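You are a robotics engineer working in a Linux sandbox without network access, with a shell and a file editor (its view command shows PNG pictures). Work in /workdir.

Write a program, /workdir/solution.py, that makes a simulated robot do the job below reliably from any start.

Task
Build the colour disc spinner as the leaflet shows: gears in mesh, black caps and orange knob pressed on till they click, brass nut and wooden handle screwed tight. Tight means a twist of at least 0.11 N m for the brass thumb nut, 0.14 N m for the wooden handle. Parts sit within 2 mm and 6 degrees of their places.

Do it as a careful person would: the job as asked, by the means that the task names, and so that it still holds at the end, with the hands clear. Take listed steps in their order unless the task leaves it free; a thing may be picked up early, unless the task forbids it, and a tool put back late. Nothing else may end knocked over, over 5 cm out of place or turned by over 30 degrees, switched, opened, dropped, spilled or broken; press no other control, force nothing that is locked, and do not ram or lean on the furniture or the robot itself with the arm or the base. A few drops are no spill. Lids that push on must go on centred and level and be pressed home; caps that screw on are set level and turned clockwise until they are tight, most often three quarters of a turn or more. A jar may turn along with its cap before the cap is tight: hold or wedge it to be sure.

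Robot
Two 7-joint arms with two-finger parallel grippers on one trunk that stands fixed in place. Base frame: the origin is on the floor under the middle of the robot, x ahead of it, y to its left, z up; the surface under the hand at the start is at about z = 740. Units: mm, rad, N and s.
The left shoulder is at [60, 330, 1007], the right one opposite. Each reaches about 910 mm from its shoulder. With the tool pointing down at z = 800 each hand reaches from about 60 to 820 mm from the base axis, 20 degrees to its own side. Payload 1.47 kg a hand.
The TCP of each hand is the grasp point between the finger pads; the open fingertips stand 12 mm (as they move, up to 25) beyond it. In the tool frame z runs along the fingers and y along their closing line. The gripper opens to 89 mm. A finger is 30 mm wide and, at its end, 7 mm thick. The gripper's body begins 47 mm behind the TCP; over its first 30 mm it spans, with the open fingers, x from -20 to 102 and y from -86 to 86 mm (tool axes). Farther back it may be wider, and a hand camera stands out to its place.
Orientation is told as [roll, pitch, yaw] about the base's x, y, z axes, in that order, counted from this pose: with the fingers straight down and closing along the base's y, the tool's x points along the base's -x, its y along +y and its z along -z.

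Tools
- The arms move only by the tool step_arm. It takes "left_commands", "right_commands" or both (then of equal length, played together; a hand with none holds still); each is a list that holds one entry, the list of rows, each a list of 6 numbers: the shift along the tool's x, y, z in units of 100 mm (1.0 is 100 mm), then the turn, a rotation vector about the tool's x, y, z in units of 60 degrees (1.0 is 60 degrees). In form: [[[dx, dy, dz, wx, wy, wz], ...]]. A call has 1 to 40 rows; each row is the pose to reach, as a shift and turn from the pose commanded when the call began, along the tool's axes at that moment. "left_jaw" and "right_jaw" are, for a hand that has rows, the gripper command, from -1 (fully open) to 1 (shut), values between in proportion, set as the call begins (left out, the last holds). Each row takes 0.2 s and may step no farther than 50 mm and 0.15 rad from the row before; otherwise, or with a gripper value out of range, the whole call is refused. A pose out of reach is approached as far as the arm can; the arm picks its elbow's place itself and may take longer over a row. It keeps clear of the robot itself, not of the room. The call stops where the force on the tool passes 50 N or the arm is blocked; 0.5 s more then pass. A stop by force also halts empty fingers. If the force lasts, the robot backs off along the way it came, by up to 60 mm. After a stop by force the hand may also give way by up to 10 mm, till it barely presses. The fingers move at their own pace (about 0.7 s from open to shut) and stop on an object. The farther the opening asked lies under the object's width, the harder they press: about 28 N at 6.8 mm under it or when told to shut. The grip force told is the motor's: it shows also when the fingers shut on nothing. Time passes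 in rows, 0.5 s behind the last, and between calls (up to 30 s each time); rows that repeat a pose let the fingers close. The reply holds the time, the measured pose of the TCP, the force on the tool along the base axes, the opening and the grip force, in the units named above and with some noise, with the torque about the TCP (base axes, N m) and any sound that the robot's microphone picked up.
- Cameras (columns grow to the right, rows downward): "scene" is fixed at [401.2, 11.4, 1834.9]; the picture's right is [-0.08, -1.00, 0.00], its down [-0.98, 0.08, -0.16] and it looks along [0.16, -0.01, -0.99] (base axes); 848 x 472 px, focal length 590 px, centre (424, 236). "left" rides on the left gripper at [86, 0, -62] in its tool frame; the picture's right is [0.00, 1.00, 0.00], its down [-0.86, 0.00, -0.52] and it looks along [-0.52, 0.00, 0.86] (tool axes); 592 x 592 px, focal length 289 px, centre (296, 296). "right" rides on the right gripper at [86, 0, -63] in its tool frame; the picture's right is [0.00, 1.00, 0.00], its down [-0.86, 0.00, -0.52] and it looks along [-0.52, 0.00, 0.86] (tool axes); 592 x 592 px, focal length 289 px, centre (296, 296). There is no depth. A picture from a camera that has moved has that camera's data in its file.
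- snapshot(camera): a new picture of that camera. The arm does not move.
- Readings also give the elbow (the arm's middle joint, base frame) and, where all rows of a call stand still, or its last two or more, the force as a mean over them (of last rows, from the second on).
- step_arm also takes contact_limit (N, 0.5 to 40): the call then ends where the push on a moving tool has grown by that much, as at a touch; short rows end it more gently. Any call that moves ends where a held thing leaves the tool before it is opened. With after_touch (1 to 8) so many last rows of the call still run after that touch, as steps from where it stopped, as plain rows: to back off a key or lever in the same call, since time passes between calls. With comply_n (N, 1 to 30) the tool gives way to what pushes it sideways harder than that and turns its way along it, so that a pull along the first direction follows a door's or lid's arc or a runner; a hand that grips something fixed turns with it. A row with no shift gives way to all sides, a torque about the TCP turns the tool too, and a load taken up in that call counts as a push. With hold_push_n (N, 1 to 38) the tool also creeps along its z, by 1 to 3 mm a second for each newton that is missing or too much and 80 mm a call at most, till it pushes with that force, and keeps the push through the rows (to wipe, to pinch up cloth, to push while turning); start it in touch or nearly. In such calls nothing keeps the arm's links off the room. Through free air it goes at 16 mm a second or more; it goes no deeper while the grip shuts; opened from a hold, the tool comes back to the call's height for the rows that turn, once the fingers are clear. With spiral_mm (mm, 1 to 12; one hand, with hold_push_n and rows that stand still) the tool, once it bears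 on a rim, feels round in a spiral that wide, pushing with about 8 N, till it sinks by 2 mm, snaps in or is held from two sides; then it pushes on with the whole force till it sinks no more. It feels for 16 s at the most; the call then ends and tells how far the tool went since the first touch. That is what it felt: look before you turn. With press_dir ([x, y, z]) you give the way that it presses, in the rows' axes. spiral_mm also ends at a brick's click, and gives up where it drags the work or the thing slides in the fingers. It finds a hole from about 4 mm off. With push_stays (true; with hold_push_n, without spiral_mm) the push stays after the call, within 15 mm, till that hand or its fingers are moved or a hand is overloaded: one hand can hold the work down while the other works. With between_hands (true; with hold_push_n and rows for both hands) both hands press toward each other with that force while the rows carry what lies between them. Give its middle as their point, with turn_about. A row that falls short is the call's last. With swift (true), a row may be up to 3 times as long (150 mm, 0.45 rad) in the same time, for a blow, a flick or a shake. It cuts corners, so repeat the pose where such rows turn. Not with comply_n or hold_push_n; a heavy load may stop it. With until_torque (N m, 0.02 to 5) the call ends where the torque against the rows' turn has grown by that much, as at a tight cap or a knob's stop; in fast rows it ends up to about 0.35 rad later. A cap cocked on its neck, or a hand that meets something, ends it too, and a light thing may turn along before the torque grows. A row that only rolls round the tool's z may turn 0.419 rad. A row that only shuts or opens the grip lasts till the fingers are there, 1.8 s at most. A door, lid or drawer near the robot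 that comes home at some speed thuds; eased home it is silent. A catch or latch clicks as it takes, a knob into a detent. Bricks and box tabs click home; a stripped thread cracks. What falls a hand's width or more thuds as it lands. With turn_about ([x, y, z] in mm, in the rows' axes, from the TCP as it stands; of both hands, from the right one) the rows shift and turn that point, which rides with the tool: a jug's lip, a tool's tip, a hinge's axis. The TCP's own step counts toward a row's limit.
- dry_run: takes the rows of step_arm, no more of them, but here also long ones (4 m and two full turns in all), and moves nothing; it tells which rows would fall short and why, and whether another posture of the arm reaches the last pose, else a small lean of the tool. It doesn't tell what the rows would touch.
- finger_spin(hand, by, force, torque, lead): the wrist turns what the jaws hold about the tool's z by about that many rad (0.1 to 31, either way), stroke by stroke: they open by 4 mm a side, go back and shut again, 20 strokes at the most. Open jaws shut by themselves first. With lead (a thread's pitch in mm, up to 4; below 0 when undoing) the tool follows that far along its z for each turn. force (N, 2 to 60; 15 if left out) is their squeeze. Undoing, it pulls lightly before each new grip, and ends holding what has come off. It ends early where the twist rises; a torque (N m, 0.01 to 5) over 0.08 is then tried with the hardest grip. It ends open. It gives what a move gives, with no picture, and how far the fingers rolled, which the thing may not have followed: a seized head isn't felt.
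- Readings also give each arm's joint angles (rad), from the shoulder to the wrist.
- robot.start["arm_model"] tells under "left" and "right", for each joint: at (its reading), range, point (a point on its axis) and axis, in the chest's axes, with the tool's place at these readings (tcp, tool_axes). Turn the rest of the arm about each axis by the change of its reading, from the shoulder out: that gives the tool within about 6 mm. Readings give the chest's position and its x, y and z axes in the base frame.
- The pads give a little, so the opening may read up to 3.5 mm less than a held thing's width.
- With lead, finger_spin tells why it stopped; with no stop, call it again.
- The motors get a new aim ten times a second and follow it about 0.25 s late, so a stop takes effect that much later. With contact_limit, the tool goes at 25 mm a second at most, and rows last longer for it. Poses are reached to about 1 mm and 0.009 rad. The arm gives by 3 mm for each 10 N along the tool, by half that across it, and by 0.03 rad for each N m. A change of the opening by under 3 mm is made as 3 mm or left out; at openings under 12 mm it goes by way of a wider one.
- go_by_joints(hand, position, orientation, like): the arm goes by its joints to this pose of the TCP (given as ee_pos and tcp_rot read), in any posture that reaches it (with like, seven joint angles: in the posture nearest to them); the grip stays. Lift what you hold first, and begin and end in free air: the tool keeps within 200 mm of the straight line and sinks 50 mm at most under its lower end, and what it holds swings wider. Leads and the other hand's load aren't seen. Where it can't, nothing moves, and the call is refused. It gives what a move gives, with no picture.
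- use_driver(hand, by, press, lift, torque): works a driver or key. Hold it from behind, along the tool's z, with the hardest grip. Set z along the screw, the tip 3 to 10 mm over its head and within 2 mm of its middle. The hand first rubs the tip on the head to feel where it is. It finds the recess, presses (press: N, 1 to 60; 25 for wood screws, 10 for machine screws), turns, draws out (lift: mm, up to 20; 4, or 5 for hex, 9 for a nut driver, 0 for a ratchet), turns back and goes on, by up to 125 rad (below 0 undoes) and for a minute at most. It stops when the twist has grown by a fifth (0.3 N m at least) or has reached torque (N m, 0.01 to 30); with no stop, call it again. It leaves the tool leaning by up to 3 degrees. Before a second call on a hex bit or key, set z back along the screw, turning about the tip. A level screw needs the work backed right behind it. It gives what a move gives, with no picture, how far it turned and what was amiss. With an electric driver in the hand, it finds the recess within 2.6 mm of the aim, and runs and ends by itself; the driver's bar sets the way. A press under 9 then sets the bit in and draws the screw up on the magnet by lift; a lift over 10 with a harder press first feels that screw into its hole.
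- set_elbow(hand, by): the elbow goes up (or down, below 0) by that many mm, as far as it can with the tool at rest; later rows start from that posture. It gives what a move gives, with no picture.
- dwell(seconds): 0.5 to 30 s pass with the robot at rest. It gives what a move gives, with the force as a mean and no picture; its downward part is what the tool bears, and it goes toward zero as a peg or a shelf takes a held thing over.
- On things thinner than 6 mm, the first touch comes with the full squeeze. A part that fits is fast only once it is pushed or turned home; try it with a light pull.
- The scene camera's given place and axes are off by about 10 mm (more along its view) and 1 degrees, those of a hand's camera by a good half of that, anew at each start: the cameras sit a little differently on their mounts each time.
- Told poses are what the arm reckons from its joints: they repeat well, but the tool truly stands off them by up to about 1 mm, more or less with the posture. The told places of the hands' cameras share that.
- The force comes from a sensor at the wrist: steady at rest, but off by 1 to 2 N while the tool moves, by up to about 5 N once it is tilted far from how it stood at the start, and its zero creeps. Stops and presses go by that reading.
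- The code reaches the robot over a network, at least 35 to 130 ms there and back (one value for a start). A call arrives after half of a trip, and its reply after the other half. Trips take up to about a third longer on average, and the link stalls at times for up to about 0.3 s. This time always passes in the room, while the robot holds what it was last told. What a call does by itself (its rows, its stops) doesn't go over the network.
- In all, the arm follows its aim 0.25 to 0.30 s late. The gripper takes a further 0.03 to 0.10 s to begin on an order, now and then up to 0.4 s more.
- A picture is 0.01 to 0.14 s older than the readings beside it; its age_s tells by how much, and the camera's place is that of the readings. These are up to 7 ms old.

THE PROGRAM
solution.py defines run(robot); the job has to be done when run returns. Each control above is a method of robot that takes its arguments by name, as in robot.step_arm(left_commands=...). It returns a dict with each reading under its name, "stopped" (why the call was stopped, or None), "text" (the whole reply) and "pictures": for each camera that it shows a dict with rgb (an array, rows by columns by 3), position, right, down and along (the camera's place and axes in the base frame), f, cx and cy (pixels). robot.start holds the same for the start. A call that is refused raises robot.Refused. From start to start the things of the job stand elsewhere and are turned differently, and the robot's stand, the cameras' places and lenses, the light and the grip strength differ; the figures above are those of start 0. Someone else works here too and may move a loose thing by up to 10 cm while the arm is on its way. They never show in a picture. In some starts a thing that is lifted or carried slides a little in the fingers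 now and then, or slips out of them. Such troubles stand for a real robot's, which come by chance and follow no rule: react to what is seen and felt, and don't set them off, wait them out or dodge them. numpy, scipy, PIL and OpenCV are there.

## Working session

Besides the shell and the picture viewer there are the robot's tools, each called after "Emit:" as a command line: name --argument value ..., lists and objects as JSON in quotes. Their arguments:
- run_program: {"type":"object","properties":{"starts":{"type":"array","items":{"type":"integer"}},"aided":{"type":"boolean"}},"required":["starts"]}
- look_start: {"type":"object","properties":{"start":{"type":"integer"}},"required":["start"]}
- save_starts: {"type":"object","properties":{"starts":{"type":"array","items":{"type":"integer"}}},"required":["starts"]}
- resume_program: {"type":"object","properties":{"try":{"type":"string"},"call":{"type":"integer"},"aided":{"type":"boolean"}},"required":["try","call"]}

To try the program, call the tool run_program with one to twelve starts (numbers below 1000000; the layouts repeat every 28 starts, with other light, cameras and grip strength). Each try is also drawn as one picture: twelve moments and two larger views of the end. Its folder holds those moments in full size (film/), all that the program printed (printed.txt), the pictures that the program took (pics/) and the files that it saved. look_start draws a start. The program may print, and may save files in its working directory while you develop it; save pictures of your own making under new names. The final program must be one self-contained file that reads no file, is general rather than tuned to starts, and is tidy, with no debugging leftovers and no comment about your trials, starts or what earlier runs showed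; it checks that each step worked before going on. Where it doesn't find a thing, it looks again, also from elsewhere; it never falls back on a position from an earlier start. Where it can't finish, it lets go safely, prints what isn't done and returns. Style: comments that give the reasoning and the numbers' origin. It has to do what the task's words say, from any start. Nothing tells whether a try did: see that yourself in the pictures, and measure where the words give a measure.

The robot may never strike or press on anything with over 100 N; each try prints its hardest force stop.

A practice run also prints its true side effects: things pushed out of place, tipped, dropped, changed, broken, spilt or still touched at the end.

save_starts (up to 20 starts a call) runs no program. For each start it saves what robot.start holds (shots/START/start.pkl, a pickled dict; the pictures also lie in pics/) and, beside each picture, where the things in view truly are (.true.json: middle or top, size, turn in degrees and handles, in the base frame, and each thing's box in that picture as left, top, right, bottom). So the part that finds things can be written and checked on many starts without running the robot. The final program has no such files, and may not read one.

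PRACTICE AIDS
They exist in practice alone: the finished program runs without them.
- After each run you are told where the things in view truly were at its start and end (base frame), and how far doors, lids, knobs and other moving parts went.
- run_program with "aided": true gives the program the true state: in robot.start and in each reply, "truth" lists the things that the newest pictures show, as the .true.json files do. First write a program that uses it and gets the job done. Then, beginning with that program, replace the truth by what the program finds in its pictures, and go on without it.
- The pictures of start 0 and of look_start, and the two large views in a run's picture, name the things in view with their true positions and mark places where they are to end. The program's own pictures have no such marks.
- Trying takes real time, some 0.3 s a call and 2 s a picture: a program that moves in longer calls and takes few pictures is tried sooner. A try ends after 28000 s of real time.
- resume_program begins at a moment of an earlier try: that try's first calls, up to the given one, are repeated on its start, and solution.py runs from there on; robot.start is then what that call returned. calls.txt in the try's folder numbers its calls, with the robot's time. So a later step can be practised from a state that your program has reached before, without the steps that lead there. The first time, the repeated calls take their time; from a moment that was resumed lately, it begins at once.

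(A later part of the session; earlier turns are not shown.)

```bash
cd /workdir && cat src/50_hand.py src/55_room.py src/60_grasp.py
```

```text
# ---------------------------------------------------------------------------------------------
# Moving a hand
# ---------------------------------------------------------------------------------------------

class Trouble(Exception):
    """A step did not work out; the message says what was seen or felt."""


class NoWay(Trouble):
    """The hand can't get to a pose; it has not moved toward it."""


def attitude(yaw, lean=0.0):
    """Tool axes with the fingers down. At yaw 0 the camera is on the robot's side of the hand;
    lean swings the fingers toward the heading yaw, which lowers the camera (below 0: raises it)."""
    return turn(UP * yaw) @ turn(-Y * lean) @ DOWN


def swing_and_yaw(R):
    """Splits tool axes into a yaw and, after it, the shortest swing away from straight down."""
    lean = swing(-UP, R[:, 2])
    return lean, bearing((turn(-lean) @ R @ DOWN)[:, 0])


class Link:
    """The robot, and its newest readings."""

    def __init__(self, robot):
        self.robot, self.readings, self.clicks = robot, robot.start, 0

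    def call(self, name, **arguments):
        try:
            reply = getattr(self.robot, name)(**arguments)
        except self.robot.Refused as refusal:
            raise Trouble(f"{name} was refused: {refusal}") from refusal
        if "left_ee_pos" in reply:
            self.readings = reply
        self.clicks += sum("snap" in line or "click" in line
                          for line in reply["text"].splitlines() if line.startswith("heard"))
        return reply


class Hand:
    def __init__(self, link, name):
        self.link, self.name, self.side = link, name, 1 if name == "left" else -1
        self.shoulder = vec(60, 330 * self.side, 1007)
        self.mount, self.gains = MOUNT, 1.0
        self.part, self.hold = None, None             # what it carries, and how
        # Rows count from the commanded pose, and the arm settles some 0.3 mm off that, anew at
        # each move. So the commanded pose is tracked (aim), and readings only nudge it.
        self.aim, self.doubt = self.pose, 1.0

    def reading(self, key):
        return np.array(self.link.readings[f"{self.name}_{key}"], float)

    @property
    def pose(self):
        return Pose(self.reading("ee_pos"),
                    Rotation.from_euler("xyz", self.reading("tcp_rot")).as_matrix() @ DOWN)

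    @property
    def gap(self):
        return float(self.reading("finger_gap"))

    @property
    def force(self):
        return self.reading("contact_force")

    @property
    def lost_it(self):
        """The pads give by up to 3.5 mm; fingers that have shut farther are empty."""
        return self.gap < self.hold.width - 5

    def rows(self, poses):
        R = self.aim.R
        return {f"{self.name}_commands": [[
            np.r_[self.aim.local(q.p) / 100, turn_vector(R.T @ q.R) / (60 * DEG)].tolist()
            for q in poses]]}

    def play(self, poses, gap=None, **options):
        """One step_arm call through these poses. Gives why it was stopped, or None."""
        if gap is not None:
            options[f"{self.name}_jaw"] = float(np.clip(1 - 2 * gap / WIDE, -1, 1))
        stopped = self.link.call("step_arm", **self.rows(poses), **options)["stopped"]
        goal, reached = poses[-1], self.pose
        off, askew = reached.p - goal.p, turn_vector(reached.R @ goal.R.T)
        if stopped or "hold_push_n" in options:
            self.aim, self.doubt = reached, 1.0
        elif "out of reach" in self.link.readings["text"] and (norm(off) > 2 or norm(askew) > DEG):
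            self.aim, self.doubt, stopped = reached, 1.0, "out of reach"
        elif norm(goal.p - self.aim.p) > 1:
            self.doubt += (norm(goal.p - self.aim.p) / 150) ** 2 + 0.02
            gain = self.doubt / (self.doubt + 1)
            self.aim, self.doubt = goal.shifted(gain * off).turned(gain * askew), gain
        else:
            self.aim = goal
        return stopped

    def azimuth(self, p):
        return bearing(p - self.shoulder)

    def strain(self, pose):
        """How far the wrist is from the shoulder at this pose (the arm gives 649 mm), and how far
        the last joint is turned (it ends at 175 degrees, where the camera faces the shoulder).
        The wrist's middle lies 247 mm behind the TCP and 76 mm off the tool's axis."""
        x, y, z = (pose.p - self.shoulder) @ pose.R
        return np.hypot(z - 247, np.hypot(x, y) - 76), abs(np.arctan2(y, x))

    def reaches(self, pose):
        """The elbow's place shifts the last joint by up to 20 degrees, less with the arm stretched."""
        stretch, roll = self.strain(pose)
        return stretch < 641 and roll < (165 if stretch > 600 else 155) * DEG

    def path(self, start, goal, step=48.0, wrist=None):
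        """Poses on the straight line. The last joint can't pass the yaw at which the camera faces
        the shoulder, so given that joint's angle at the start (wrist), the yaw goes the way round
        that stays within its range; otherwise it goes the shorter way."""
        (lean0, yaw0), (lean1, yaw1) = swing_and_yaw(start.R), swing_and_yaw(goal.R)
        if wrist is None:
            yaw1 = yaw0 + wrap(yaw1 - yaw0)
        else:
            near = self.azimuth(start.p) + np.pi + self.side * wrist
            middle = self.azimuth(goal.p) + np.pi
            yaw0, yaw1 = near + wrap(yaw0 - near), middle + wrap(yaw1 - middle)
        count = int(np.ceil(max(norm(goal.p - start.p) / step, 1,
                                np.hypot(yaw1 - yaw0, norm(lean1 - lean0)) / 0.1,)))
        return [Pose(start.p + (goal.p - start.p) * t,
                     turn(lean0 + (lean1 - lean0) * t) @ attitude(yaw0 + (yaw1 - yaw0) * t))
                for t in np.arange(1, count + 1) / count]

    def follow(self, poses, gap=None, **options):
        """Plays a path of any length, in calls that each turn by less than half a turn."""
        while poses:
            count = 1
            while (count < min(len(poses), 40)
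                   and norm(turn_vector(self.aim.R.T @ poses[count].R)) < 2.6):
                count += 1
            stopped = self.play(poses[:count], gap, **options)
            if stopped:
                return stopped
            poses = poses[count:]
        return None

    def move(self, goal, gap=None, step=48.0, **options):
        return self.follow(self.path(self.aim, goal, step), gap, **options)

    def shift(self, by, gap=None, step=48.0, **options):
        return self.move(self.aim.shifted(by), gap, step, **options)

    def set_gap(self, gap):
        self.play([self.aim], gap)

    def shoot(self):
        picture = self.link.call("snapshot", camera=self.name)["pictures"][self.name]
        return picture, self.pose, self.gap

    def look(self):
        return View(*self.shoot(), self.mount, self.gains)

    def use(self, control, **arguments):
        """A control that moves the arm by itself. Gives why it stopped."""
        stopped = self.link.call(control, hand=self.name, **arguments)["stopped"]
        self.aim, self.doubt = self.pose, 1.0
        return stopped or ""

    @property
    def twist(self):
        """The upper arm's turn: 0 when the elbow is straight over the line from the shoulder to
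        the wrist. It creeps from move to move, till the elbow would hang out toward the wall."""
        return abs(self.reading("joint angles")[2])

    def untwist(self):
        """Puts the elbow back up, with the fingers down and in free air."""
        q, azimuth = self.reading("joint angles"), self.azimuth(self.pose.p)
        roll = wrap(swing_and_yaw(self.pose.R)[1] - azimuth - np.pi)
        like = [-self.side * azimuth, 1.9 - q[3], 0, q[3], 0, np.pi - 1.9, self.side * roll]
        with suppress(Trouble):                       # if it is refused, nothing has moved
            self.use("go_by_joints", position=self.pose.p.tolist(), like=np.float64(like).tolist(),
                     orientation=self.reading("tcp_rot").tolist())


# ---------------------------------------------------------------------------------------------
# Keeping clear of things
# ---------------------------------------------------------------------------------------------

WALL = -690.0                    # the wall at the table's right end can be as near as y = -700


def skin(low, high, spacing):
    """Points all over a box's faces."""
    ticks = [np.linspace(a, b, int(np.ceil((b - a) / spacing)) + 1) for a, b in zip(low, high)]
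    points = np.stack(np.meshgrid(*ticks), -1).reshape(-1, 3)
    return points[((points == low) | (points == high)).any(1)]


@cache
def hand_cloud(gap):
    """Patches of points on the gripper, its camera and the wrist, in the tool frame."""
    boxes = gripper_boxes(gap)
    cloud = [skin(low, high, 4 if high[2] > -10 else 7 if low[2] > -60 else 12)
             for low, high in zip(boxes.low, boxes.high)]
    return cloud + [skin(vec(38, -25, -115), vec(106, 25, -47), 10),
                    skin(vec(-48, -48, -300), vec(48, 48, -160), 16)]


def part_cloud(kind, grip):
    """The same for a part that is held at the pose grip in the tool frame."""
    if kind is BASE:
        return [grip @ skin(vec(x, -60, 0), vec(x + 58, 60, PLATE), 10) for x in range(-145, 145, 58)]
    return [grip @ kind.shape.hull]


def clearance(pose, cloud, things, enough=20.0):
    """The least distance from a cloud at this pose to the table, the wall and these things, if
    it is under enough."""
    patches = [pose @ points for points in cloud]
    low, high = np.array([p.min(0) for p in patches]), np.array([p.max(0) for p in patches])
    least = min(enough, low[:, 2].min() - TABLE, low[:, 1].min() - WALL)
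    for thing in things:
        for i in np.flatnonzero(thing.distance((low + high) / 2) - norm(high - low) / 2 < least):
            least = min(least, thing.distance(patches[i]).min())
    return least


def near(things, spot, reach=330):
    return [t for t in things if t.distance(spot) < reach]


def lowest(pose, cloud):
    """How high the lowest point of a cloud at this pose is over the table."""
    return min((pose @ points)[:, 2].min() for points in cloud) - TABLE


def route(hand, goal, cloud, things, floor):
    """A path through free air: straight if that is clear, else up, over and down, as low as may
    be, and drawing back from the leaflet to turn. A long way is flown at least floor mm over the
    table. None if there is no path."""
    start, wrist = hand.aim, hand.reading("joint angles")[6]
    margin = min(clearance(p, cloud, things, 13) for p in (start, goal)) - 1
    way = flat(goal.p - start.p)
    up, over = (p.shifted(UP * max(floor - lowest(p, cloud), 0) * (norm(way) > 80))
                for p in (start, goal))
    # Where the hand begins and ends its turn, counted from these two poses.
    detours = [(0 * X, 0 * X), (way, 0 * X), (0 * X, -way)]
    detours += [(-a * back * X, -b * back * X)
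                for back in (70, 150) for a, b in ((1, 0), (0, 1), (1, 1))]
    for rise in (0, 25, 55, 100, 160, 230):
        level = min(up.p[2], over.p[2]) + rise
        for detour in detours:
            first, last = (Pose(at_height(p.p + by, max(p.p[2], level)), p.R)
                           for p, by in zip((up, over), detour))
            stops = [start, up, first, last, over, goal]
            legs = [(a, b, wrist if a is first else None) for a, b in zip(stops, stops[1:])
                    if a is first or norm(a.p - b.p) > 1]
            fine = [p for a, b, w in legs for p in hand.path(a, b, 15, w)]
            if (all(hand.strain(p)[0] < max(644, hand.strain(start)[0] + 1) for p in fine) and all(
                    clearance(p, cloud, near(things, p.p), margin) >= margin for p in fine)):
                # The arm lags by a row and would cut corners, so it rests for a row at each.
                return [p for a, b, w in legs
                        for p in hand.path(a, b, 30 if w is None else 48, w) + [b]]
    return None


# ---------------------------------------------------------------------------------------------
# Choosing how to take a part
# ---------------------------------------------------------------------------------------------

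STEEPEST = -70 * DEG             # at a lean beyond this the gripper's body nears the table


class Hold:
    """How a part sits between the pads, and what can be done with it so.
    grip: the part's pose in the tool frame. lean: the hand's lean to set it down at; None if it
    can go straight onto the base. cost: 10 for each time it is still to be set down, and less
    than that for a poor hold."""

    def __init__(self, grip, width, lean, cost):
        self.grip, self.width, self.lean, self.cost = grip, width, lean, cost
        self.tries = 0

    def give_up(self):
        """The part is to be stood on the table and taken anew."""
        self.lean = np.clip(-np.arctan2(self.grip.axis[0], -self.grip.axis[2]), STEEPEST, 35 * DEG)


def set_down(kind, grip, width, slant):
    """The lean at which to set down a part whose top points slant away from the tool's back,
    toward the camera, and how often it is then to be set down in all. None if no lean will do."""
    topples = np.arctan2(kind.footprint[1], kind.height / 2)        # the tilt at which it falls over
    lying = kind.tilts[1] * DEG if len(kind.tilts) > 1 else np.nan
    for tilt, times in ((0, 1), (lying, 2), (-lying, 2), (np.pi, 3)):
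        lean = np.clip(wrap(tilt - slant), STEEPEST, 35 * DEG)
        # Let go within 0.4 of that tilt, it rocks onto its face and stays.
        if abs(wrap(tilt - slant - lean)) < 0.4 * (np.pi / 2 - topples if times == 2 else topples):
            up = attitude(0, lean)[2]
            if (fingertips(width) @ up).min() > (grip @ kind.shape.hull @ up).min() + 1:
                return lean, times
    return None


def fingertips(gap):
    return np.array([(x, s * (gap / 2 + y), pad_end(gap) + 0.8)
                     for x in (-16, 0, 16) for y in (0, 7.5) for s in (1, -1)])


def on_pad(points, width):
    """How far points lie within the pad's outline, whose corners are cut off."""
    x, depth = np.abs(points[..., 0]), pad_end(width) - points[..., 2]
    return np.minimum(np.minimum(15 - x, depth), (depth + 12 - x) / np.sqrt(2))


PAD_PLACES = [(x, depth) for x in (0, -4, 4, -8, 8, -11, 11, -13.5, 13.5)
              for depth in (0.5, 1.5, 2.5, 3.5, 5, 6.5, 8, 10, 12)]


@cache
def side_holds(kind, degrees):
    """Holds on a part's round side, with its axis at this slant in the plane of the pads."""
    slant, width, holds = degrees * DEG, kind.grip_width, []
    R = turn(-Y * slant) @ DOWN
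    length = min(kind.grip_to - kind.grip_from, 24)
    for middle in {kind.grip_to - length / 2, (kind.grip_from + kind.grip_to) / 2}:
        for x, depth in PAD_PLACES:
            grip = Pose(vec(x, 0, pad_end(width) - depth) - R[:, 2] * middle, R)
            within = on_pad(grip @ (np.arange(kind.grip_from + 0.5, kind.grip_to)[:, None] * UP), width)
            contact = np.clip(within / 4, 0, 1).sum()       # mm of line; its outer 4 mm count less
            if contact < 3 or within.max() < 2.4:
                continue
            cost = 20 / min(contact, 20) + abs(x) / 10
            # A part that is screwed on has to lie on the tool's axis.
            if (degrees == 0 and middle - depth - 0.8 > kind.grip_from + 1.5
                    and abs(x) <= (0 if kind in (HANDLE, NUT) else 8)):
                holds.append(Hold(grip, width, None, cost + abs(x) / 4 - middle / 30))
            elif way := set_down(kind, grip, width, slant):
                holds.append(Hold(grip, width, way[0], cost + 10 * way[1] + 8 * abs(wrap(
                    slant + way[0], np.pi / 2))))
    return holds


def end_holds(kind, lean):
    """Holds on a lying part's two ends."""
    R, holds = turn(-X * np.pi / 2), []
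    for x, depth in PAD_PLACES:
        middle = vec(x, 0, pad_end(kind.height) - depth)
        within, up = on_pad(middle, kind.height), attitude(0, lean)[2]
        if within > 1 and (fingertips(kind.height) @ up).min() > middle @ up - kind.grip_width / 2 + 1:
            holds.append(Hold(Pose(middle - R @ kind.middle, R), kind.height, lean, 22 + 6 / min(within, 6)))
    return holds


def ways_to_take(part):
    """(tool pose, hold) for all the ways in which the hand could come at a part from above."""
    kind, poses = part.kind, [part.pose]
    if kind in (WHITE, GREY):                               # either end may go first
        poses.append(part.pose.turned(np.pi * part.pose.R[:, 0], part.middle))
    for pose in poses:
        standing = abs(pose.axis[2]) > 0.9
        level = unit(np.cross(pose.axis, X if standing else UP))
        spins = range(0, 360, 15) if standing else [s + r for s in (0, 180) for r in range(-30, 31, 15)]
        for spin in spins:
            closing = turn(pose.axis * spin * DEG) @ level
            frame = Pose(pose.p, np.c_[np.cross(closing, pose.axis), closing, pose.axis])
            for degrees in range(-175, 181, 5):
                R = frame.R @ DOWN @ turn(Y * degrees * DEG)
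                if R[2, 2] < -np.cos(56 * DEG):
                    yield from ((Pose(frame.p - R @ h.grip.p, R), h) for h in side_holds(kind, degrees))
    if not kind.period and abs(part.pose.axis[2]) < 0.75:
        for pose in (part.pose, part.pose.turned(np.pi * part.pose.R[:, 0], part.middle)):
            down = unit(pose.axis[2] * pose.axis - UP)
            for lean in np.arange(-45, 31, 15) * DEG:
                R = np.c_[np.cross(pose.axis, down), pose.axis, down] @ turn(Y * -lean)
                yield from ((Pose(pose.p - R @ h.grip.p, R), h) for h in end_holds(kind, lean))


def retreat(pose):
    """The way up that runs between the pads."""
    closing = pose.R[:, 1]
    return unit(UP - closing * closing[2])


def repeats(pose, failed):
    """How many of the failed tool poses lie within 40 mm and 22 degrees of this one."""
    return sum(norm(p.p - pose.p) < 40 and np.trace(p.R.T @ pose.R) > 2.85 for p in failed)


def choose_grasp(hand, part, things, failed=()):
    """The best (tool pose, hold, opening) to take a part with, or None. failed: tool poses that
    did not work."""
    ways = list(ways_to_take(part))
    close, around = near(things, part.middle, 70), near(things, part.middle)
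    tips = np.array([pose @ fingertips(hold.width + 6) for pose, hold in ways])
    free = np.min([tips[..., 2] - TABLE] + [t.distance(tips) for t in close], (0, 2)) > 0.6
    ranked = []
    for pose, hold in (way for way, ok in zip(ways, free) if ok):
        cost = hold.cost + 4 * angle_between(pose.axis, -UP) ** 2 + 6 * abs(pose.R[2, 1])
        cost += 8 * repeats(pose, failed)
        ranked.append((cost, pose, hold))
    best, least = None, np.inf
    for cost, pose, hold in sorted(ranked, key=lambda r: r[0]):
        if cost > least:
            break
        back = retreat(pose)
        if not (hand.reaches(pose) and hand.reaches(pose.shifted(45 * back))
                and clearance(pose, hand_cloud(hold.width + 2), around, 1) > 0.6):
            continue
        for gap in (min(hold.width + extra, WIDE) for extra in (14, 10, 6)):
            # Heights are well known, so the fingers may come near what is below them.
            room = clearance(pose, hand_cloud(gap), around, 1)
            if room > 0.6:
                room = min(clearance(pose.shifted(d * back), hand_cloud(gap), around, 5)
                           for d in (4.5, 15, 30, 45))
            total = cost + 0.4 * (5 - room) ** 2 + max(hand.strain(pose)[1] - 120 * DEG, 0)
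            if room > 1.2 and total < least:
                best, least = (pose, hold, gap), total
    return best
```

```bash
cd /workdir && cat src/70_bench.py dev/debug.py
```

```text
# ---------------------------------------------------------------------------------------------
# The table: looking it over and moving above it
# ---------------------------------------------------------------------------------------------

# Where the left hand stands to photograph its half of the table (x, y, yaw in degrees). The right
# hand mirrors that but for the first place, where the wall is too near. From 280 mm up, every
# part is then seen from two or more sides.
SURVEY = [(545, 620, 180), (515, 420, 180), (675, 400, 180), (675, 140, 170), (517, 130, 160),
          (570, -10, 150), (375, 180, 180)]
FURNITURE = [BOARD, BOARD, TRAY, LEAFLET, SHIRT]
CRUISE = 90.0                    # no loose part stands taller: the pinion on a board reaches 78 mm


class Bench:
    """The two hands, and what is known of the things on the table. One hand works at a time."""

    def __init__(self, robot):
        self.link = Link(robot)
        self.hands = Hand(self.link, "left"), Hand(self.link, "right")
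        self.things, self.base, self.refuted, self.surveys = [], None, [], 0
        self.stale = True        # whether something may be where it isn't known to be

    @property
    def mounted(self):
        return [t for t in self.things if t.mounted]

    def loose(self, kind):
        return [t for t in self.things if t.kind is kind and not t.mounted]

    def besides(self, thing):
        return [t for t in self.things if t is not thing]

    def hands_for(self, spot):
        """The hands that can work at a spot, the nearer one first."""
        hands = sorted(self.hands, key=lambda hand: -hand.side * spot[1])
        return hands if abs(spot[1]) < 180 else hands[:1]

    @staticmethod
    def cloud(hand, gap=None):
        """The hand with what it carries, at its present opening and at gap."""
        gaps = {round(g) for g in (hand.gap, gap) if g is not None}
        load = part_cloud(hand.part.kind, hand.hold.grip) if hand.part else []
        return [patch for g in gaps for patch in hand_cloud(g)] + load

    def travel(self, hand, goal, gap=None, floor=CRUISE):
        if hand.side * hand.reading("elbow")[1] > 520:      # the arm is 80 mm thick there
            hand.use("set_elbow", by=150)
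        poses = route(hand, goal, self.cloud(hand, gap), self.things, floor)
        if not poses:
            raise NoWay(f"the {hand.name} hand finds no free way to {goal.p.round()}")
        if stopped := hand.follow(poses, gap):
            self.stale = True
            raise Trouble(f"the {hand.name} hand was stopped on its way: {stopped}")

    def park(self, hand):
        rest = Pose([400, 450 * hand.side, 1000], attitude(150 * DEG * hand.side))
        if norm(hand.aim.p - rest.p) > 10:
            self.travel(hand, rest)
            if hand.twist > 0.3:
                hand.untwist()

    def fly(self, hand, goal, gap=None, floor=CRUISE):
        """Takes a hand to a pose through free air, once the other one is out of the way."""
        self.park(self.hands[hand is self.hands[0]])
        if hand.twist > 1 and not hand.part:
            self.park(hand)
        self.travel(hand, goal, gap, floor)

    def rise(self, hand, height):
        """Straight up, till the hand and what it carries are this high over the table."""
        lack = height - lowest(hand.aim, self.cloud(hand))
        return hand.shift(lack * UP, step=15) if lack > 1 else None

    def survey(self, sought=None):
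        """Photographs the whole table and finds anew all that isn't mounted yet. Each further
        survey looks from other places. For the kind that is sought, a poor match is worth a close
        look too."""
        nudge = [vec(0, 0, 0), vec(-25, 55, -25), vec(-10, -55, -25)][self.surveys % 3]
        views = []
        for hand in self.hands:
            shots = []
            for x, y, yaw in SURVEY[hand.side < 0:]:
                with suppress(NoWay):
                    self.fly(hand, Pose((vec(x, y, 930) + nudge) * (1, hand.side, 1),
                                        attitude(yaw * DEG * hand.side, -22 * DEG)), WIDE)
                    shots.append(hand.shoot())
            if hand.mount is MOUNT:
                narrow = []
                for _ in range(2):
                    hand.shift(vec(20, 60 * hand.side, 20), 24)
                    hand.set_gap(24)
                    narrow.append(hand.shoot())
                hand.mount = calibrate([shots, narrow])
                hand.gains = white_balance([picture for picture, _, _ in shots])
            views += [View(*shot, hand.mount, hand.gains) for shot in shots]
        self.surveys += 1
        if not (self.base and self.refit_base(views, reach=9)):
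            self.find_base(views)
        known = [self.base] + self.mounted
        self.things = known + find_flat_things(FURNITURE, views, known)
        wanted = list(KIT)
        for part in self.mounted:
            wanted.remove(part.kind)
        self.things += find_parts(wanted, views, self.things, self.refuted)
        if sought and not self.loose(sought):
            self.things += find_parts([sought], views, self.things, self.refuted, 0.15)
        self.stale = False

    def find_base(self, views):
        found = find_flat_things([BASE], views, [])
        if not found:
            raise Trouble("the base is nowhere to be seen")
        if self.base is None:
            self.base = found[0]
        elif self.mounted:       # parts hide the axles that tell its ends apart
            turned = wrap(found[0].pose.yaw - self.base.pose.yaw, np.pi)
            self.put_base(Pose(found[0].pose.p, turn(UP * turned) @ self.base.pose.R))
        else:
            self.put_base(found[0].pose)

    def put_base(self, pose):
        change = pose @ self.base.pose.inverse()
        for thing in [self.base] + self.mounted:
            thing.pose = change @ thing.pose

    def refit_base(self, views, others=(), reach=3):
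        """Fits the base, with all that is on it, to new pictures; tells whether it is still there.
        Its height may give a little, because the tool's told place is off by up to 1 mm."""
        group = Group([(t.kind.shape, self.base.pose.inverse() @ t.pose)
                       for t in [self.base] + self.mounted])
        pose = Pose(at_height(self.base.pose.p, TABLE), turn(UP * self.base.pose.yaw))
        starts = [pose.turned(UP * a) for a in np.arange(-reach, reach + 1, 1.5) / 150]
        pose = search(group, starts, grid((reach, reach, 0), 1), views, 1, others)[0]
        result = fit(group, pose, views, [3, 3, 0.4, 1e-4, 1e-4, 0.05], others=others,
                     slack=0.5 if len(views) > 1 else 0.1)
        if result.score > 0.25:
            self.put_base(result.pose)
        return result.score > 0.25

    def look_at(self, hand, spot, size, yaw):
        """A close picture of something that reaches size mm from a spot, with the hand's yaw as
        near to this one as the arm and the things around allow."""
        around, cloud = near(self.things, spot), hand_cloud(round(WIDE))
        # Some 45 mm beyond the open fingertips, a small part is in full view and 155 mm away.
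        offset = vec(14, 0, -58) * max(1, 0.8 + size / 70)
        options = [(abs(aside) + abs(lean) + 60 * scale, aside, lean, scale)
                   for aside in range(-165, 181, 15) for lean in (0, -15, -30, 15)
                   for scale in (1, 1.35, 1.8)]
        for _, aside, lean, scale in sorted(options):
            R = attitude(yaw + aside * DEG, lean * DEG)
            pose = Pose(spot + R @ offset * scale, R)
            if hand.reaches(pose) and clearance(pose, cloud, around, 15) >= 15:
                with suppress(NoWay):
                    self.fly(hand, pose, WIDE)
                    return hand.look()
                self.park(hand)
        raise NoWay(f"the {hand.name} hand can't get a close look at {spot.round()}")

    def refute(self, part, why):
        self.things.remove(part)
        self.refuted.append(part)
        self.stale = True
        raise Trouble(why)

    def inspect(self, hand, part):
        """Looks at a loose part from two sides, and from both ends if it lies, as only one of them
        may have a hole. If it isn't there, it is forgotten."""
        kind, spot = part.kind, part.middle
        if abs(part.pose.axis[2]) < 0.7:
            yaws = bearing(part.pose.axis) + vec(0, np.pi)
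        else:
            yaws = hand.azimuth(spot) + vec(125, 235) * DEG
        now = swing_and_yaw(hand.aim.R)[1]
        try:
            views = [self.look_at(hand, spot, max(kind.height / 2, kind.footprint[0]), yaw)
                     for yaw in sorted(yaws, key=lambda yaw: abs(wrap(yaw - now)))]
        except NoWay as trouble:
            return self.refute(part, trouble)
        others = self.besides(part)
        for thing in near(others, spot, 45):          # a grasp may have only a few mm to spare
            if thing.kind in (BOARD, TRAY):
                thing.pose = settle(thing.kind, thing.pose, views, 2.5).pose
        alike = (CAP, GREY, WHITE)
        seen = max((locate(k, spot, views, others) for k in (alike if kind in alike else [kind])),
                   key=lambda t: t.score)
        # Close up, a bare place scores 0.2 at most, the wooden handle on the table 0.35 at least.
        if seen.kind is not kind or seen.score < 0.28:
            return self.refute(part, f"it isn't at {spot.round()}")
        part.pose = untwin(kind, seen.pose, views, in_front(others, spot))
        part.score, part.propped = seen.score, seen.propped


# ======== DEV ONLY ========
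import pickle, time as _time, traceback
np.set_printoptions(precision=2, suppress=True, linewidth=200)
_D = dict(n=0, calls=0, job=None, log=open('log.txt', 'w'), ctx='')
def _log(*a):
    j = _D['job']; print(f"[{j.link.readings['time'] if j else 0:6.1f} #{_D['calls']}]", *a, file=_D['log'], flush=True)
_call = Link.call
def call(self, name, **a):
    _D['calls'] += 1
    r = _call(self, name, **a)
    h = a.get('hand') or a.get('camera') or ('left' if 'left_commands' in a else 'right')
    if name == 'snapshot':
        _D['truth'] = r.get('truth'); return r
    s = r.get('stopped') or ''
    notes = [l[:160] for l in r['text'].split('\n') if not l.startswith(('left_', 'right_', 'chest', 'time')) and 'joints allow' not in l and 'stops so far' not in l and l != s and not l.startswith('stopped')]
    opts = {k: v for k, v in a.items() if 'commands' not in k and 'jaw' not in k and k != 'hand'}
    _log('     ', name[:4], h[0], len(a[h + '_commands'][0]) if name == 'step_arm' else '', opts or '', np.array(r[h + '_ee_pos']), np.round(np.array(r[h + '_tcp_rot']) / DEG, 1), 'gap', r[h + '_finger_gap'], 'F', np.array(r[h + '_contact_force']), 'q', np.round(r[h + '_joint angles'], 1), 'E', np.round(r[h + '_elbow'][1:]), 'TOUCH' if 'changed by as much' in s else s[:200], notes or '')
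    return r
Link.call = call
def _dump(things): return [(t.kind.name, t.pose.p, t.pose.R, t.mounted, t.propped) for t in things]
_shoot = Hand.shoot
def shoot(self):
    pic, pose, gap = _shoot(self); j = _D['job']; n = _D['n']; _D['n'] += 1
    d = {k: pic[k] for k in ('f', 'cx', 'cy')}
    d.update(png=cv2.imencode('.png', pic['rgb'])[1], p=pose.p, R=pose.R, gap=gap, hand=self.name, truth=_D.get('truth'), mount=(self.mount.p, self.mount.R), gains=self.gains, ctx=_D['ctx'], things=_dump(j.things), held=self.part and (self.part.kind.name, self.hold.grip.p, self.hold.grip.R), call=_D['calls'])
    pickle.dump(d, open(f'v{n:03d}.pkl', 'wb')); _log('      view', n, _D['ctx'])
    return pic, pose, gap
Hand.shoot = shoot
def _true(t):
    key = {'short white spacer': 'white', 'tall grey spacer': 'grey', 'black cap': 'cap', 'orange knob': 'knob', 'brass nut': 'nut', 'wooden handle': 'handle', 'base': 'spinner base'}.get(t.kind.name, t.kind.name)
    ts = [q for q in _D.get('truth') or [] if key in q['name']]
    if not ts: return ''
    q = min(ts, key=lambda q: norm(t.middle - q['centre']))
    return f"| true d={t.middle - q['centre']} tilt {q['tilt']} yaw {q['yaw']} foot {q['foot_top_z'][0]}"
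def _desc(t): return f"{t.kind.name} {t.middle} tilt {t.pose.tilt / DEG:.0f} az {bearing(t.pose.axis) / DEG:.0f} yaw {t.pose.yaw / DEG:.1f} s={t.score:.2f}{' propped' * t.propped}"
def _wrap(cls, name, before=None, after=None):
    f = getattr(cls, name)
    def g(self, *a, **k):
        old = _D['ctx']; _D['ctx'] = name if name not in ('advance', 'attempt') else old
        if before: _log(name, before(self, *a, **k))
        t = _time.process_time()
        try: r = f(self, *a, **k)
        except Trouble as e:
            _log('  !!', name, e); raise
        finally: _D['ctx'] = old
        if after: _log('  ->', name, after(self, r, *a, **k), f'cpu {_time.process_time() - t:.1f}')
        return r
    setattr(cls, name, g)
_wrap(Job, 'attempt', lambda s, n, a: '=========== ' + n)
_wrap(Bench, 'survey', lambda s, *a: '', lambda s, r, *a: ''.join('\n        ' + _desc(t) for t in s.things) + ''.join(f'\n        mount {h.name} {h.mount.p - MOUNT.p} {turn_vector(h.mount.R @ MOUNT.R.T) / DEG}' for h in s.hands))
_wrap(Bench, 'inspect', lambda s, h, p: _desc(p), lambda s, r, h, p: _desc(p) + _true(p))
_wrap(Job, 'take_base', lambda s: '')
_wrap(Job, 'carry_base', lambda s: '', lambda s, r: _desc(s.base) + _true(s.base))
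_wrap(Job, 'take', lambda s, h, p, T, o, g: f"{h.name} {T.p} off-vertical {angle_between(T.axis, -UP) / DEG:.0f} grip {o.grip.p} slant {o.grip.axis} lean {o.lean and round(o.lean / DEG)} cost {o.cost:.1f} gap {g}")
_wrap(Job, 'stage', lambda s, h: '')
_wrap(Job, 'make_room', lambda s, h, p: _desc(p))
_wrap(Job, 'aim_at', lambda s, h, x, y: f'yaw {y / DEG:.0f} grip {h.hold.grip.p} {h.hold.grip.axis[:2] / DEG} {h.hold.grip.yaw / DEG:.1f} pin {s.pin(x)}', lambda s, r, h, x, y: f'grip {h.hold.grip.p} {h.hold.grip.axis[:2] / DEG} {h.hold.grip.yaw / DEG:.1f} pin {s.pin(x)} base yaw {s.base.pose.yaw / DEG:.2f}' + _true(Thing(h.part.kind, h.pose @ h.hold.grip)))
_wrap(Job, 'slide_on', lambda s, h, x, y, z, n: f'to {z:.1f}', lambda s, r, h, x, y, z, n: f'underside {(h.pose @ h.hold.grip).p} above {(h.pose @ h.hold.grip).p[2] - z:.1f}')
_wrap(Job, 'refit_mounted', None, lambda s, r, p, v, o, hs: f'{p.kind.name} d={r.pose.p - p.pose.p} yaw {p.pose.yaw / DEG:.1f}->{r.pose.yaw / DEG:.1f} s={r.score:.2f} ' + _true(p))
_wrap(Job, 'confirm', lambda s, x, z: f'fast {s.placed[2]}')
_wrap(Job, 'take_off', lambda s, h, p, x, z: _desc(p))
_fit = fit
def fit(shape, pose, views, *a, **k):
    r = _fit(shape, pose, views, *a, **k)
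    if isinstance(shape, Group): _log('      basefit', r.pose.p, f'{r.pose.yaw / DEG:.2f} s={r.score:.2f}')
    elif _D['ctx'] == 'aim_at' and 'pivot' in k: _log('      gripfit', (views[0].tool.inverse() @ r.pose).p, (views[0].tool.inverse() @ r.pose).axis[:2] / DEG, f's={r.score:.2f}')
    elif _D['ctx'] == 'take': _log('      hoverfit', r.pose.p - pose.p, f's={r.score:.2f} weakest {r.weakest:.2f}')
    return r
_init = Job.__init__
def init(self, robot): _init(self, robot); _D['job'] = self
Job.__init__ = init
_run = run
def run(robot):
    try: _run(robot)
    except Exception:
        _log(traceback.format_exc()); raise
    _log('end')
```

```bash
cd /workdir && sed -n 1,290p src/80_job.py
```

```text
# ---------------------------------------------------------------------------------------------
# The job
# ---------------------------------------------------------------------------------------------

# The leaflet's steps: the part, its pin (None: the crank pin), and the height of its underside
# over the base's when it is home.
STEPS = [(HANDLE, STUD, PLATE), (GREY, AXLE1, PLATE), (WHITE, AXLE2, PLATE), (WHITE, AXLE3, PLATE),
         (YELLOW, AXLE2, 32), (GREEN, AXLE3, 32), (RED, AXLE1, 42), (CAP, AXLE1, 63),
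         (CAP, AXLE2, 63), (KNOB, None, 50.5), (DISC, AXLE3, 79.5), (NUT, AXLE3, 95)]
PIN_NAMES = {STUD: "the stud", AXLE1: "the first axle", AXLE2: "the middle axle",
             AXLE3: "the long axle", None: "the crank pin"}
# Pitch (M8 and M6 threads) and the twist to reach: some 40 % over what the task calls tight.
THREADS = {HANDLE: (1.25, 0.2), NUT: (1.0, 0.16)}
MATES = {GREEN: YELLOW, RED: YELLOW, KNOB: RED, DISC: GREEN}    # whose turn a part has to follow


def upright(grip, spot, yaw, spin=None, period=0.0):
    """The tool pose, near this yaw, that holds a part upright with its underside at a spot and,
    if given, with the part's own yaw at spin (give or take its period)."""
    R = attitude(yaw)
    R = turn(swing(R @ grip.axis, UP)) @ R
    if spin is not None:
        R = turn(UP * wrap(spin - bearing(R @ grip.R[:, 0]), period)) @ R
    return Pose(spot - R @ grip.p, R)


class Job(Bench):
    def __init__(self, robot):
        super().__init__(robot)
        self.failed = []         # tool poses of the present step that did not work
        self.pushes = 0          # how often a board was pushed aside
        self.placed = None       # (hand, part, fast): let go at its pin, and not yet checked

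    # ---- Taking hold and letting go ----

    def close_on(self, hand, part, pose, hold):
        """Goes down to a grasp, shuts the fingers and checks that the part is between them."""
        if hand.move(pose, step=4, contact_limit=5):
            short = norm(hand.pose.p - pose.p)
            if short > 2:
                raise Trouble(f"the fingers met something {short:.0f} mm short of the grasp")
            hand.shift(0.7 * UP)
        hand.set_gap(0)
        gap = hand.gap
        if abs(gap - hold.width) > 3.5:
            hand.set_gap(min(max(gap, hold.width) + 6, WIDE))
            raise Trouble(f"the fingers shut to {gap:.0f} mm instead of {hold.width:.0f} mm")
        grip = hold.grip.shifted(hand.pose.local(pose.p) * (1, 0, 1))
        hand.part, hand.hold = part, Hold(grip, hold.width, hold.lean, hold.cost)
        self.things.remove(part)
        part.mounted = False

    @contextmanager
    def trying(self, pose):
        """Notes a pose at which there was trouble, so that the next try takes another."""
        try:
            yield
        except Trouble:
            self.failed.append(pose)
            raise

    def let_go(self, hand, spare=14):
        """Opens the fingers and notes the part where the hand left it."""
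        part, hold = hand.part, hand.hold
        part.pose, hand.part = hand.pose @ hold.grip, None
        self.things.append(part)
        hand.set_gap(min(hold.width + spare, WIDE))
        return part

    def stand_down(self, hand, pose, floor=CRUISE):
        """Lowers what the hand carries till the table takes it, at about this pose."""
        self.fly(hand, pose.shifted(30 * UP), floor=floor)
        hand.move(pose.shifted(-8 * UP), step=2.5, contact_limit=3)
        self.check_grip(hand)
        part = self.let_go(hand)
        self.rise(hand, (part.pose @ part.kind.shape.hull)[:, 2].max() - TABLE + 20)

    @staticmethod
    def check_grip(hand):
        if hand.lost_it:
            raise Trouble("it slipped out of the fingers")

    # ---- The base ----

    def carry_base(self):
        """Brings the base to the bare strip in front of the robot, where both hands reach it at
        any yaw. It is taken by its two short axles, which flank its middle."""
        hand = self.holder or self.take_base()
        cloud = part_cloud(BASE, Pose([0, 0, 0]))
        places = [Pose([x, 0, TABLE], turn(UP * np.pi / 2)) for x in (370, 345, 320, 295)]
        place = max(places, key=lambda p: clearance(p.shifted(60 * X + 3 * UP), cloud, self.things, 3))
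        self.stand_down(hand, place @ hand.hold.grip.inverse(), floor=0)
        self.base.pose = Pose(at_height(self.base.pose.p, TABLE), turn(UP * self.base.pose.yaw))
        if not self.refit_base([hand.look()], reach=9):
            self.stale = True

    def take_base(self):
        base, width = self.base, AXLE2 - AXLE1 + 10
        # With the fingertips 43 mm up, the gripper's links pass over the long axle.
        middle = vec((AXLE1 + AXLE2) / 2, 0, 43 + pad_end(width))
        grips = [Pose(middle, attitude(yaw)).inverse() for yaw in (np.pi / 2, -np.pi / 2)]

        def merit(hand, grip):
            pose = base.pose @ grip.inverse()
            return (100 * (hand.reaches(pose) and hand.reaches(pose.shifted(45 * UP)))
                    + clearance(pose, hand_cloud(85), self.besides(base), 25)
                    - hand.strain(pose)[0] / 50 - hand.strain(pose)[1]
                    - 10 * repeats(pose, self.failed))

        hand, grip = max(((h, g) for h in self.hands for g in grips), key=lambda way: merit(*way))
        with self.trying(base.pose @ grip.inverse()):
            self.fly(hand, (base.pose @ grip.inverse()).shifted(45 * UP), 85)
            if not self.refit_base([hand.look()], reach=6):
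                self.stale = True
                raise Trouble("it isn't where it was")
            pose = base.pose @ grip.inverse()
            hand.move(pose.shifted(35 * UP))
            self.close_on(hand, base, pose, Hold(grip, width, None, 0))
        hand.shift(35 * UP, step=7)                   # clear of the boards and of what lies flat
        self.check_grip(hand)
        return hand

    # ---- Loose parts ----

    def pick(self, part):
        """Takes a loose part in the best way there is, or makes room for that."""
        hands = self.hands_for(part.middle)
        self.inspect(hands[0], part)
        for hand in hands:
            if grasp := choose_grasp(hand, part, self.things, self.failed):
                with self.trying(grasp[0]):
                    self.take(hand, part, *grasp)
                hand.shift(45 * retreat(grasp[0]), step=10)
                return self.check_grip(hand)
        return self.make_room(hands[0], part)

    def take(self, hand, part, pose, hold, gap):
        back = retreat(pose)
        if part.kind.period:     # the hold doesn't say where the teeth are
            hold = Hold(pose.inverse() @ part.pose, hold.width, hold.lean, hold.cost)
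        self.fly(hand, pose.shifted(45 * back), gap)
        others = in_front(self.besides(part), part.middle)
        seen = refine(part.kind, part.pose, [hand.look()], others, part.propped)
        shift = seen.middle - part.middle
        if seen.score < 0.2 or norm(shift) > 4:
            raise Trouble("it doesn't look as expected from over the grasp")
        if not part.propped:     # else one picture can't tell a shift from a rise
            pose = pose.shifted(flat(shift))
        hand.move(pose.shifted(35 * back))
        self.close_on(hand, part, pose, hold)

    def stage(self, hand):
        """Sets a part down on the bare table, stood up or turned, to be taken anew. The fingers
        point toward the robot's middle, which keeps the wrist off the table and off its stops."""
        kind, grip = hand.part.kind, hand.hold.grip
        R = attitude(80 * DEG * hand.side, hand.hold.lean)
        cloud = self.cloud(hand, hand.hold.width + 14)
        offset = at_height(R @ (grip @ kind.middle), (grip @ kind.shape.hull @ R[2]).min())
        spots = [vec(x, y * hand.side, TABLE) for y in (260, 310, 360) for x in (370, 325, 280)]

        def room(spot):
            return (min([90] + [t.distance(spot + 8 * UP) for t in self.things]) / 6
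                    + clearance(Pose(spot - offset + 15 * UP, R), cloud, self.things, 12))

        self.stand_down(hand, Pose(max(spots, key=room) - offset, R))

    def make_room(self, hand, part):
        """No finger fits beside a part that lies against a board, so the board is pushed 22 mm
        away, with shut fingers on the edge that faces the part. It may move 50 mm in all."""
        boards = [t for t in self.things if t.kind is BOARD and -10 < t.outside(part.middle) < 45]
        if not boards or self.pushes >= 2:
            return self.refute(part, "the fingers can't get at it")
        board = boards[0]
        local = board.pose.local(part.middle)
        i = np.argmax(np.abs(local[:2]) - BOARD.footprint[:2])
        out, along = board.pose.R[:, i] * np.sign(local[i]), board.pose.R[:, 1 - i]
        edge = board.pose.p + out * BOARD.footprint[i] + UP * (7 + pad_end(0))
        poses = [Pose(edge + out * away + along * aside, attitude(bearing(along) + yaw))
                 for aside in sorted(range(-80, 81, 10), key=abs) for away in (10, 12, 15)
                 for yaw in (0, np.pi)]

        def merit(pose):
            room = min(clearance(pose.shifted(z * UP), hand_cloud(0), near(self.things, pose.p), 4)
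                       for z in (0, 20, 45))
            swept = clearance(pose.shifted(-28 * out), hand_cloud(0), self.besides(board), 0)
            return room + swept / 10 - norm(pose.p - edge) / 60 - 10 * (not hand.reaches(pose))

        pose = max(poses, key=merit)
        self.fly(hand, pose.shifted(45 * UP), 0)
        if hand.move(pose, step=3, contact_limit=5) and hand.pose.p[2] > pose.p[2] + 4:
            raise Trouble("the fingers don't fit beside the board")
        self.pushes += 1
        hand.shift(-out * ((pose.p - edge) @ out - 7.5 + 22), step=3, contact_limit=15)
        hand.shift(3 * out)
        self.rise(hand, CRUISE)
        self.stale = True

    # ---- Mounting ----

    def part(self, kind):
        return next(t for t in self.mounted if t.kind is kind)

    def pin(self, x):
        """The top of a pin."""
        if x is None:
            return self.part(RED).pose @ vec(CRANK, 0, 22)
        return self.base.pose @ vec(x, 0, TOP[x])

    def spin(self, kind):
        """The yaw at which a part drops into its mate; None if any will do. Gears mesh when, on
        the line between their axles, one is as far past a tooth as the other is short of a gap."""
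        if kind is DISC:
            return self.part(GREEN).pose.yaw
        if kind not in (GREEN, RED):
            return None
        toward = self.base.pose.yaw + np.pi * (kind is RED)
        (mate_teeth, mate_phase), (own_teeth, own_phase) = (
            ((24, 0), (12, np.pi / 12)) if kind is GREEN else ((12, np.pi / 12), (30, 0)))
        past = (toward - self.part(YELLOW).pose.yaw - mate_phase) * mate_teeth
        return toward + np.pi - own_phase + (past - np.pi) / own_teeth

    def over_pin(self, hand, x, z, yaw):
        kind = hand.part.kind
        return upright(hand.hold.grip, at_height(self.pin(x), z), yaw, self.spin(kind), kind.period)

    def lookout(self, hand, x, yaw):
        """A pose near a pin from which the camera sees its top past the part in the hand."""
        pose = self.over_pin(hand, x, self.pin(x)[2] + 14, yaw)
        pose = pose.shifted(-flat(pose.R[:, 0]) * min(hand.part.kind.footprint[:2]))
        while clearance(pose, self.cloud(hand), self.things, 10) < 10:
            pose = pose.shifted(5 * UP)
        return pose

    def choose_yaw(self, hand, x, z):
        """The hand's yaw that leaves the most room around a pin, with its last joint well off its
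        stops. The crank is to point across the base, away from the caps and the handle; its pin
        shows best from outside, against the gear's face."""
        kind, cloud = hand.part.kind, hand_cloud(round(hand.hold.width + 10))
        around = near(self.things, self.pin(x), 200)

        def merit(yaw):
            pose = self.over_pin(hand, x, z + 3, yaw)
            crank = (pose @ hand.hold.grip if kind is not KNOB else self.part(RED).pose).R[:, 0]
            return (clearance(pose, cloud, around, 8) - 100 * (not hand.reaches(pose))
                    - hand.strain(pose)[1] - 2 * repeats(pose, self.failed)
                    - 5 * abs(crank @ self.base.pose.R[:, 0]) * (kind is RED)
                    - 3 * angle_between(crank, pose.R[:, 0]) * (kind is KNOB))

        return max(np.arange(0, 360, 12) * DEG, key=merit)

    def refit_grip(self, hand, view):
        """Finds how the part sits in the fingers now; it can slide along the pads and turn on them.
        One picture tells distance poorly, so along the line of sight the part is taken to be where
        the grasp put it, unless it has clearly slid."""
        kind, hold = hand.part.kind, hand.hold
        held, pivot, closing = view.tool @ hold.grip, UP * (kind.grip_to - 4), view.tool.R[:, 1]
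        centre = held @ pivot
        across = unit(np.cross(closing, centre - view.camera.p))
        frame = np.c_[across, closing, np.cross(across, closing)]

        def best(starts, spread):
            return max((fit(kind.shape, pose, [view], spread, (2, 1.5, 1), 0.1, (), frame, pivot)
                        for pose in starts), key=lambda f: f.score)

        spins = [held.turned(held.axis * a * DEG) for a in ((0, -3, 3) if kind.period else (0,))]
        free = 0.05 if kind.period else 1e-3
        still = best(spins, [1, 0.2, 0.02, free, 0.004, free])
        starts = [pose.turned(closing * a * DEG, centre)
                  for a in (0, -4, 4, -8, 8, -13, 13, -19, 19) for pose in spins]
        found = search(kind.shape, starts, grid((14, 0, 12), 1) @ frame.T, [view], 4)
        slid = best(found, [2, 0.2, 2, 0.03, 0.03, 0.03])
        steady = norm(still.pose @ pivot - centre) < 1.3 and still.score > 0.7 * slid.score
        result = still if steady else slid
        if result.score > 0.25:
            hold.grip = view.tool.inverse() @ result.pose
        # After a longer slide the pads hold it poorly, and a thread has to be on the wrist's axis.
        far, askew = (1.5, 2.5 * DEG) if kind in THREADS else (3.5, 5 * DEG)
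        if (result.score <= 0.25 or norm(result.pose @ pivot - centre) > far
                or angle_between(hold.grip.axis, -UP) > askew):
            hold.give_up()
            raise Trouble("it has slid in the fingers")

    def refit_mounted(self, part, view, others, heights):
        """Fits the height and turn of a part on its pin. heights: the rises to try."""
        kind = part.kind
        pitch = TWINS.get(kind, (kind.period, 1))[0]
        spins = np.arange(-pitch / 2, pitch / 2 + 1e-6, 1.2 / kind.footprint[0])
        starts = [part.pose.turned(UP * a) for a in spins]
```

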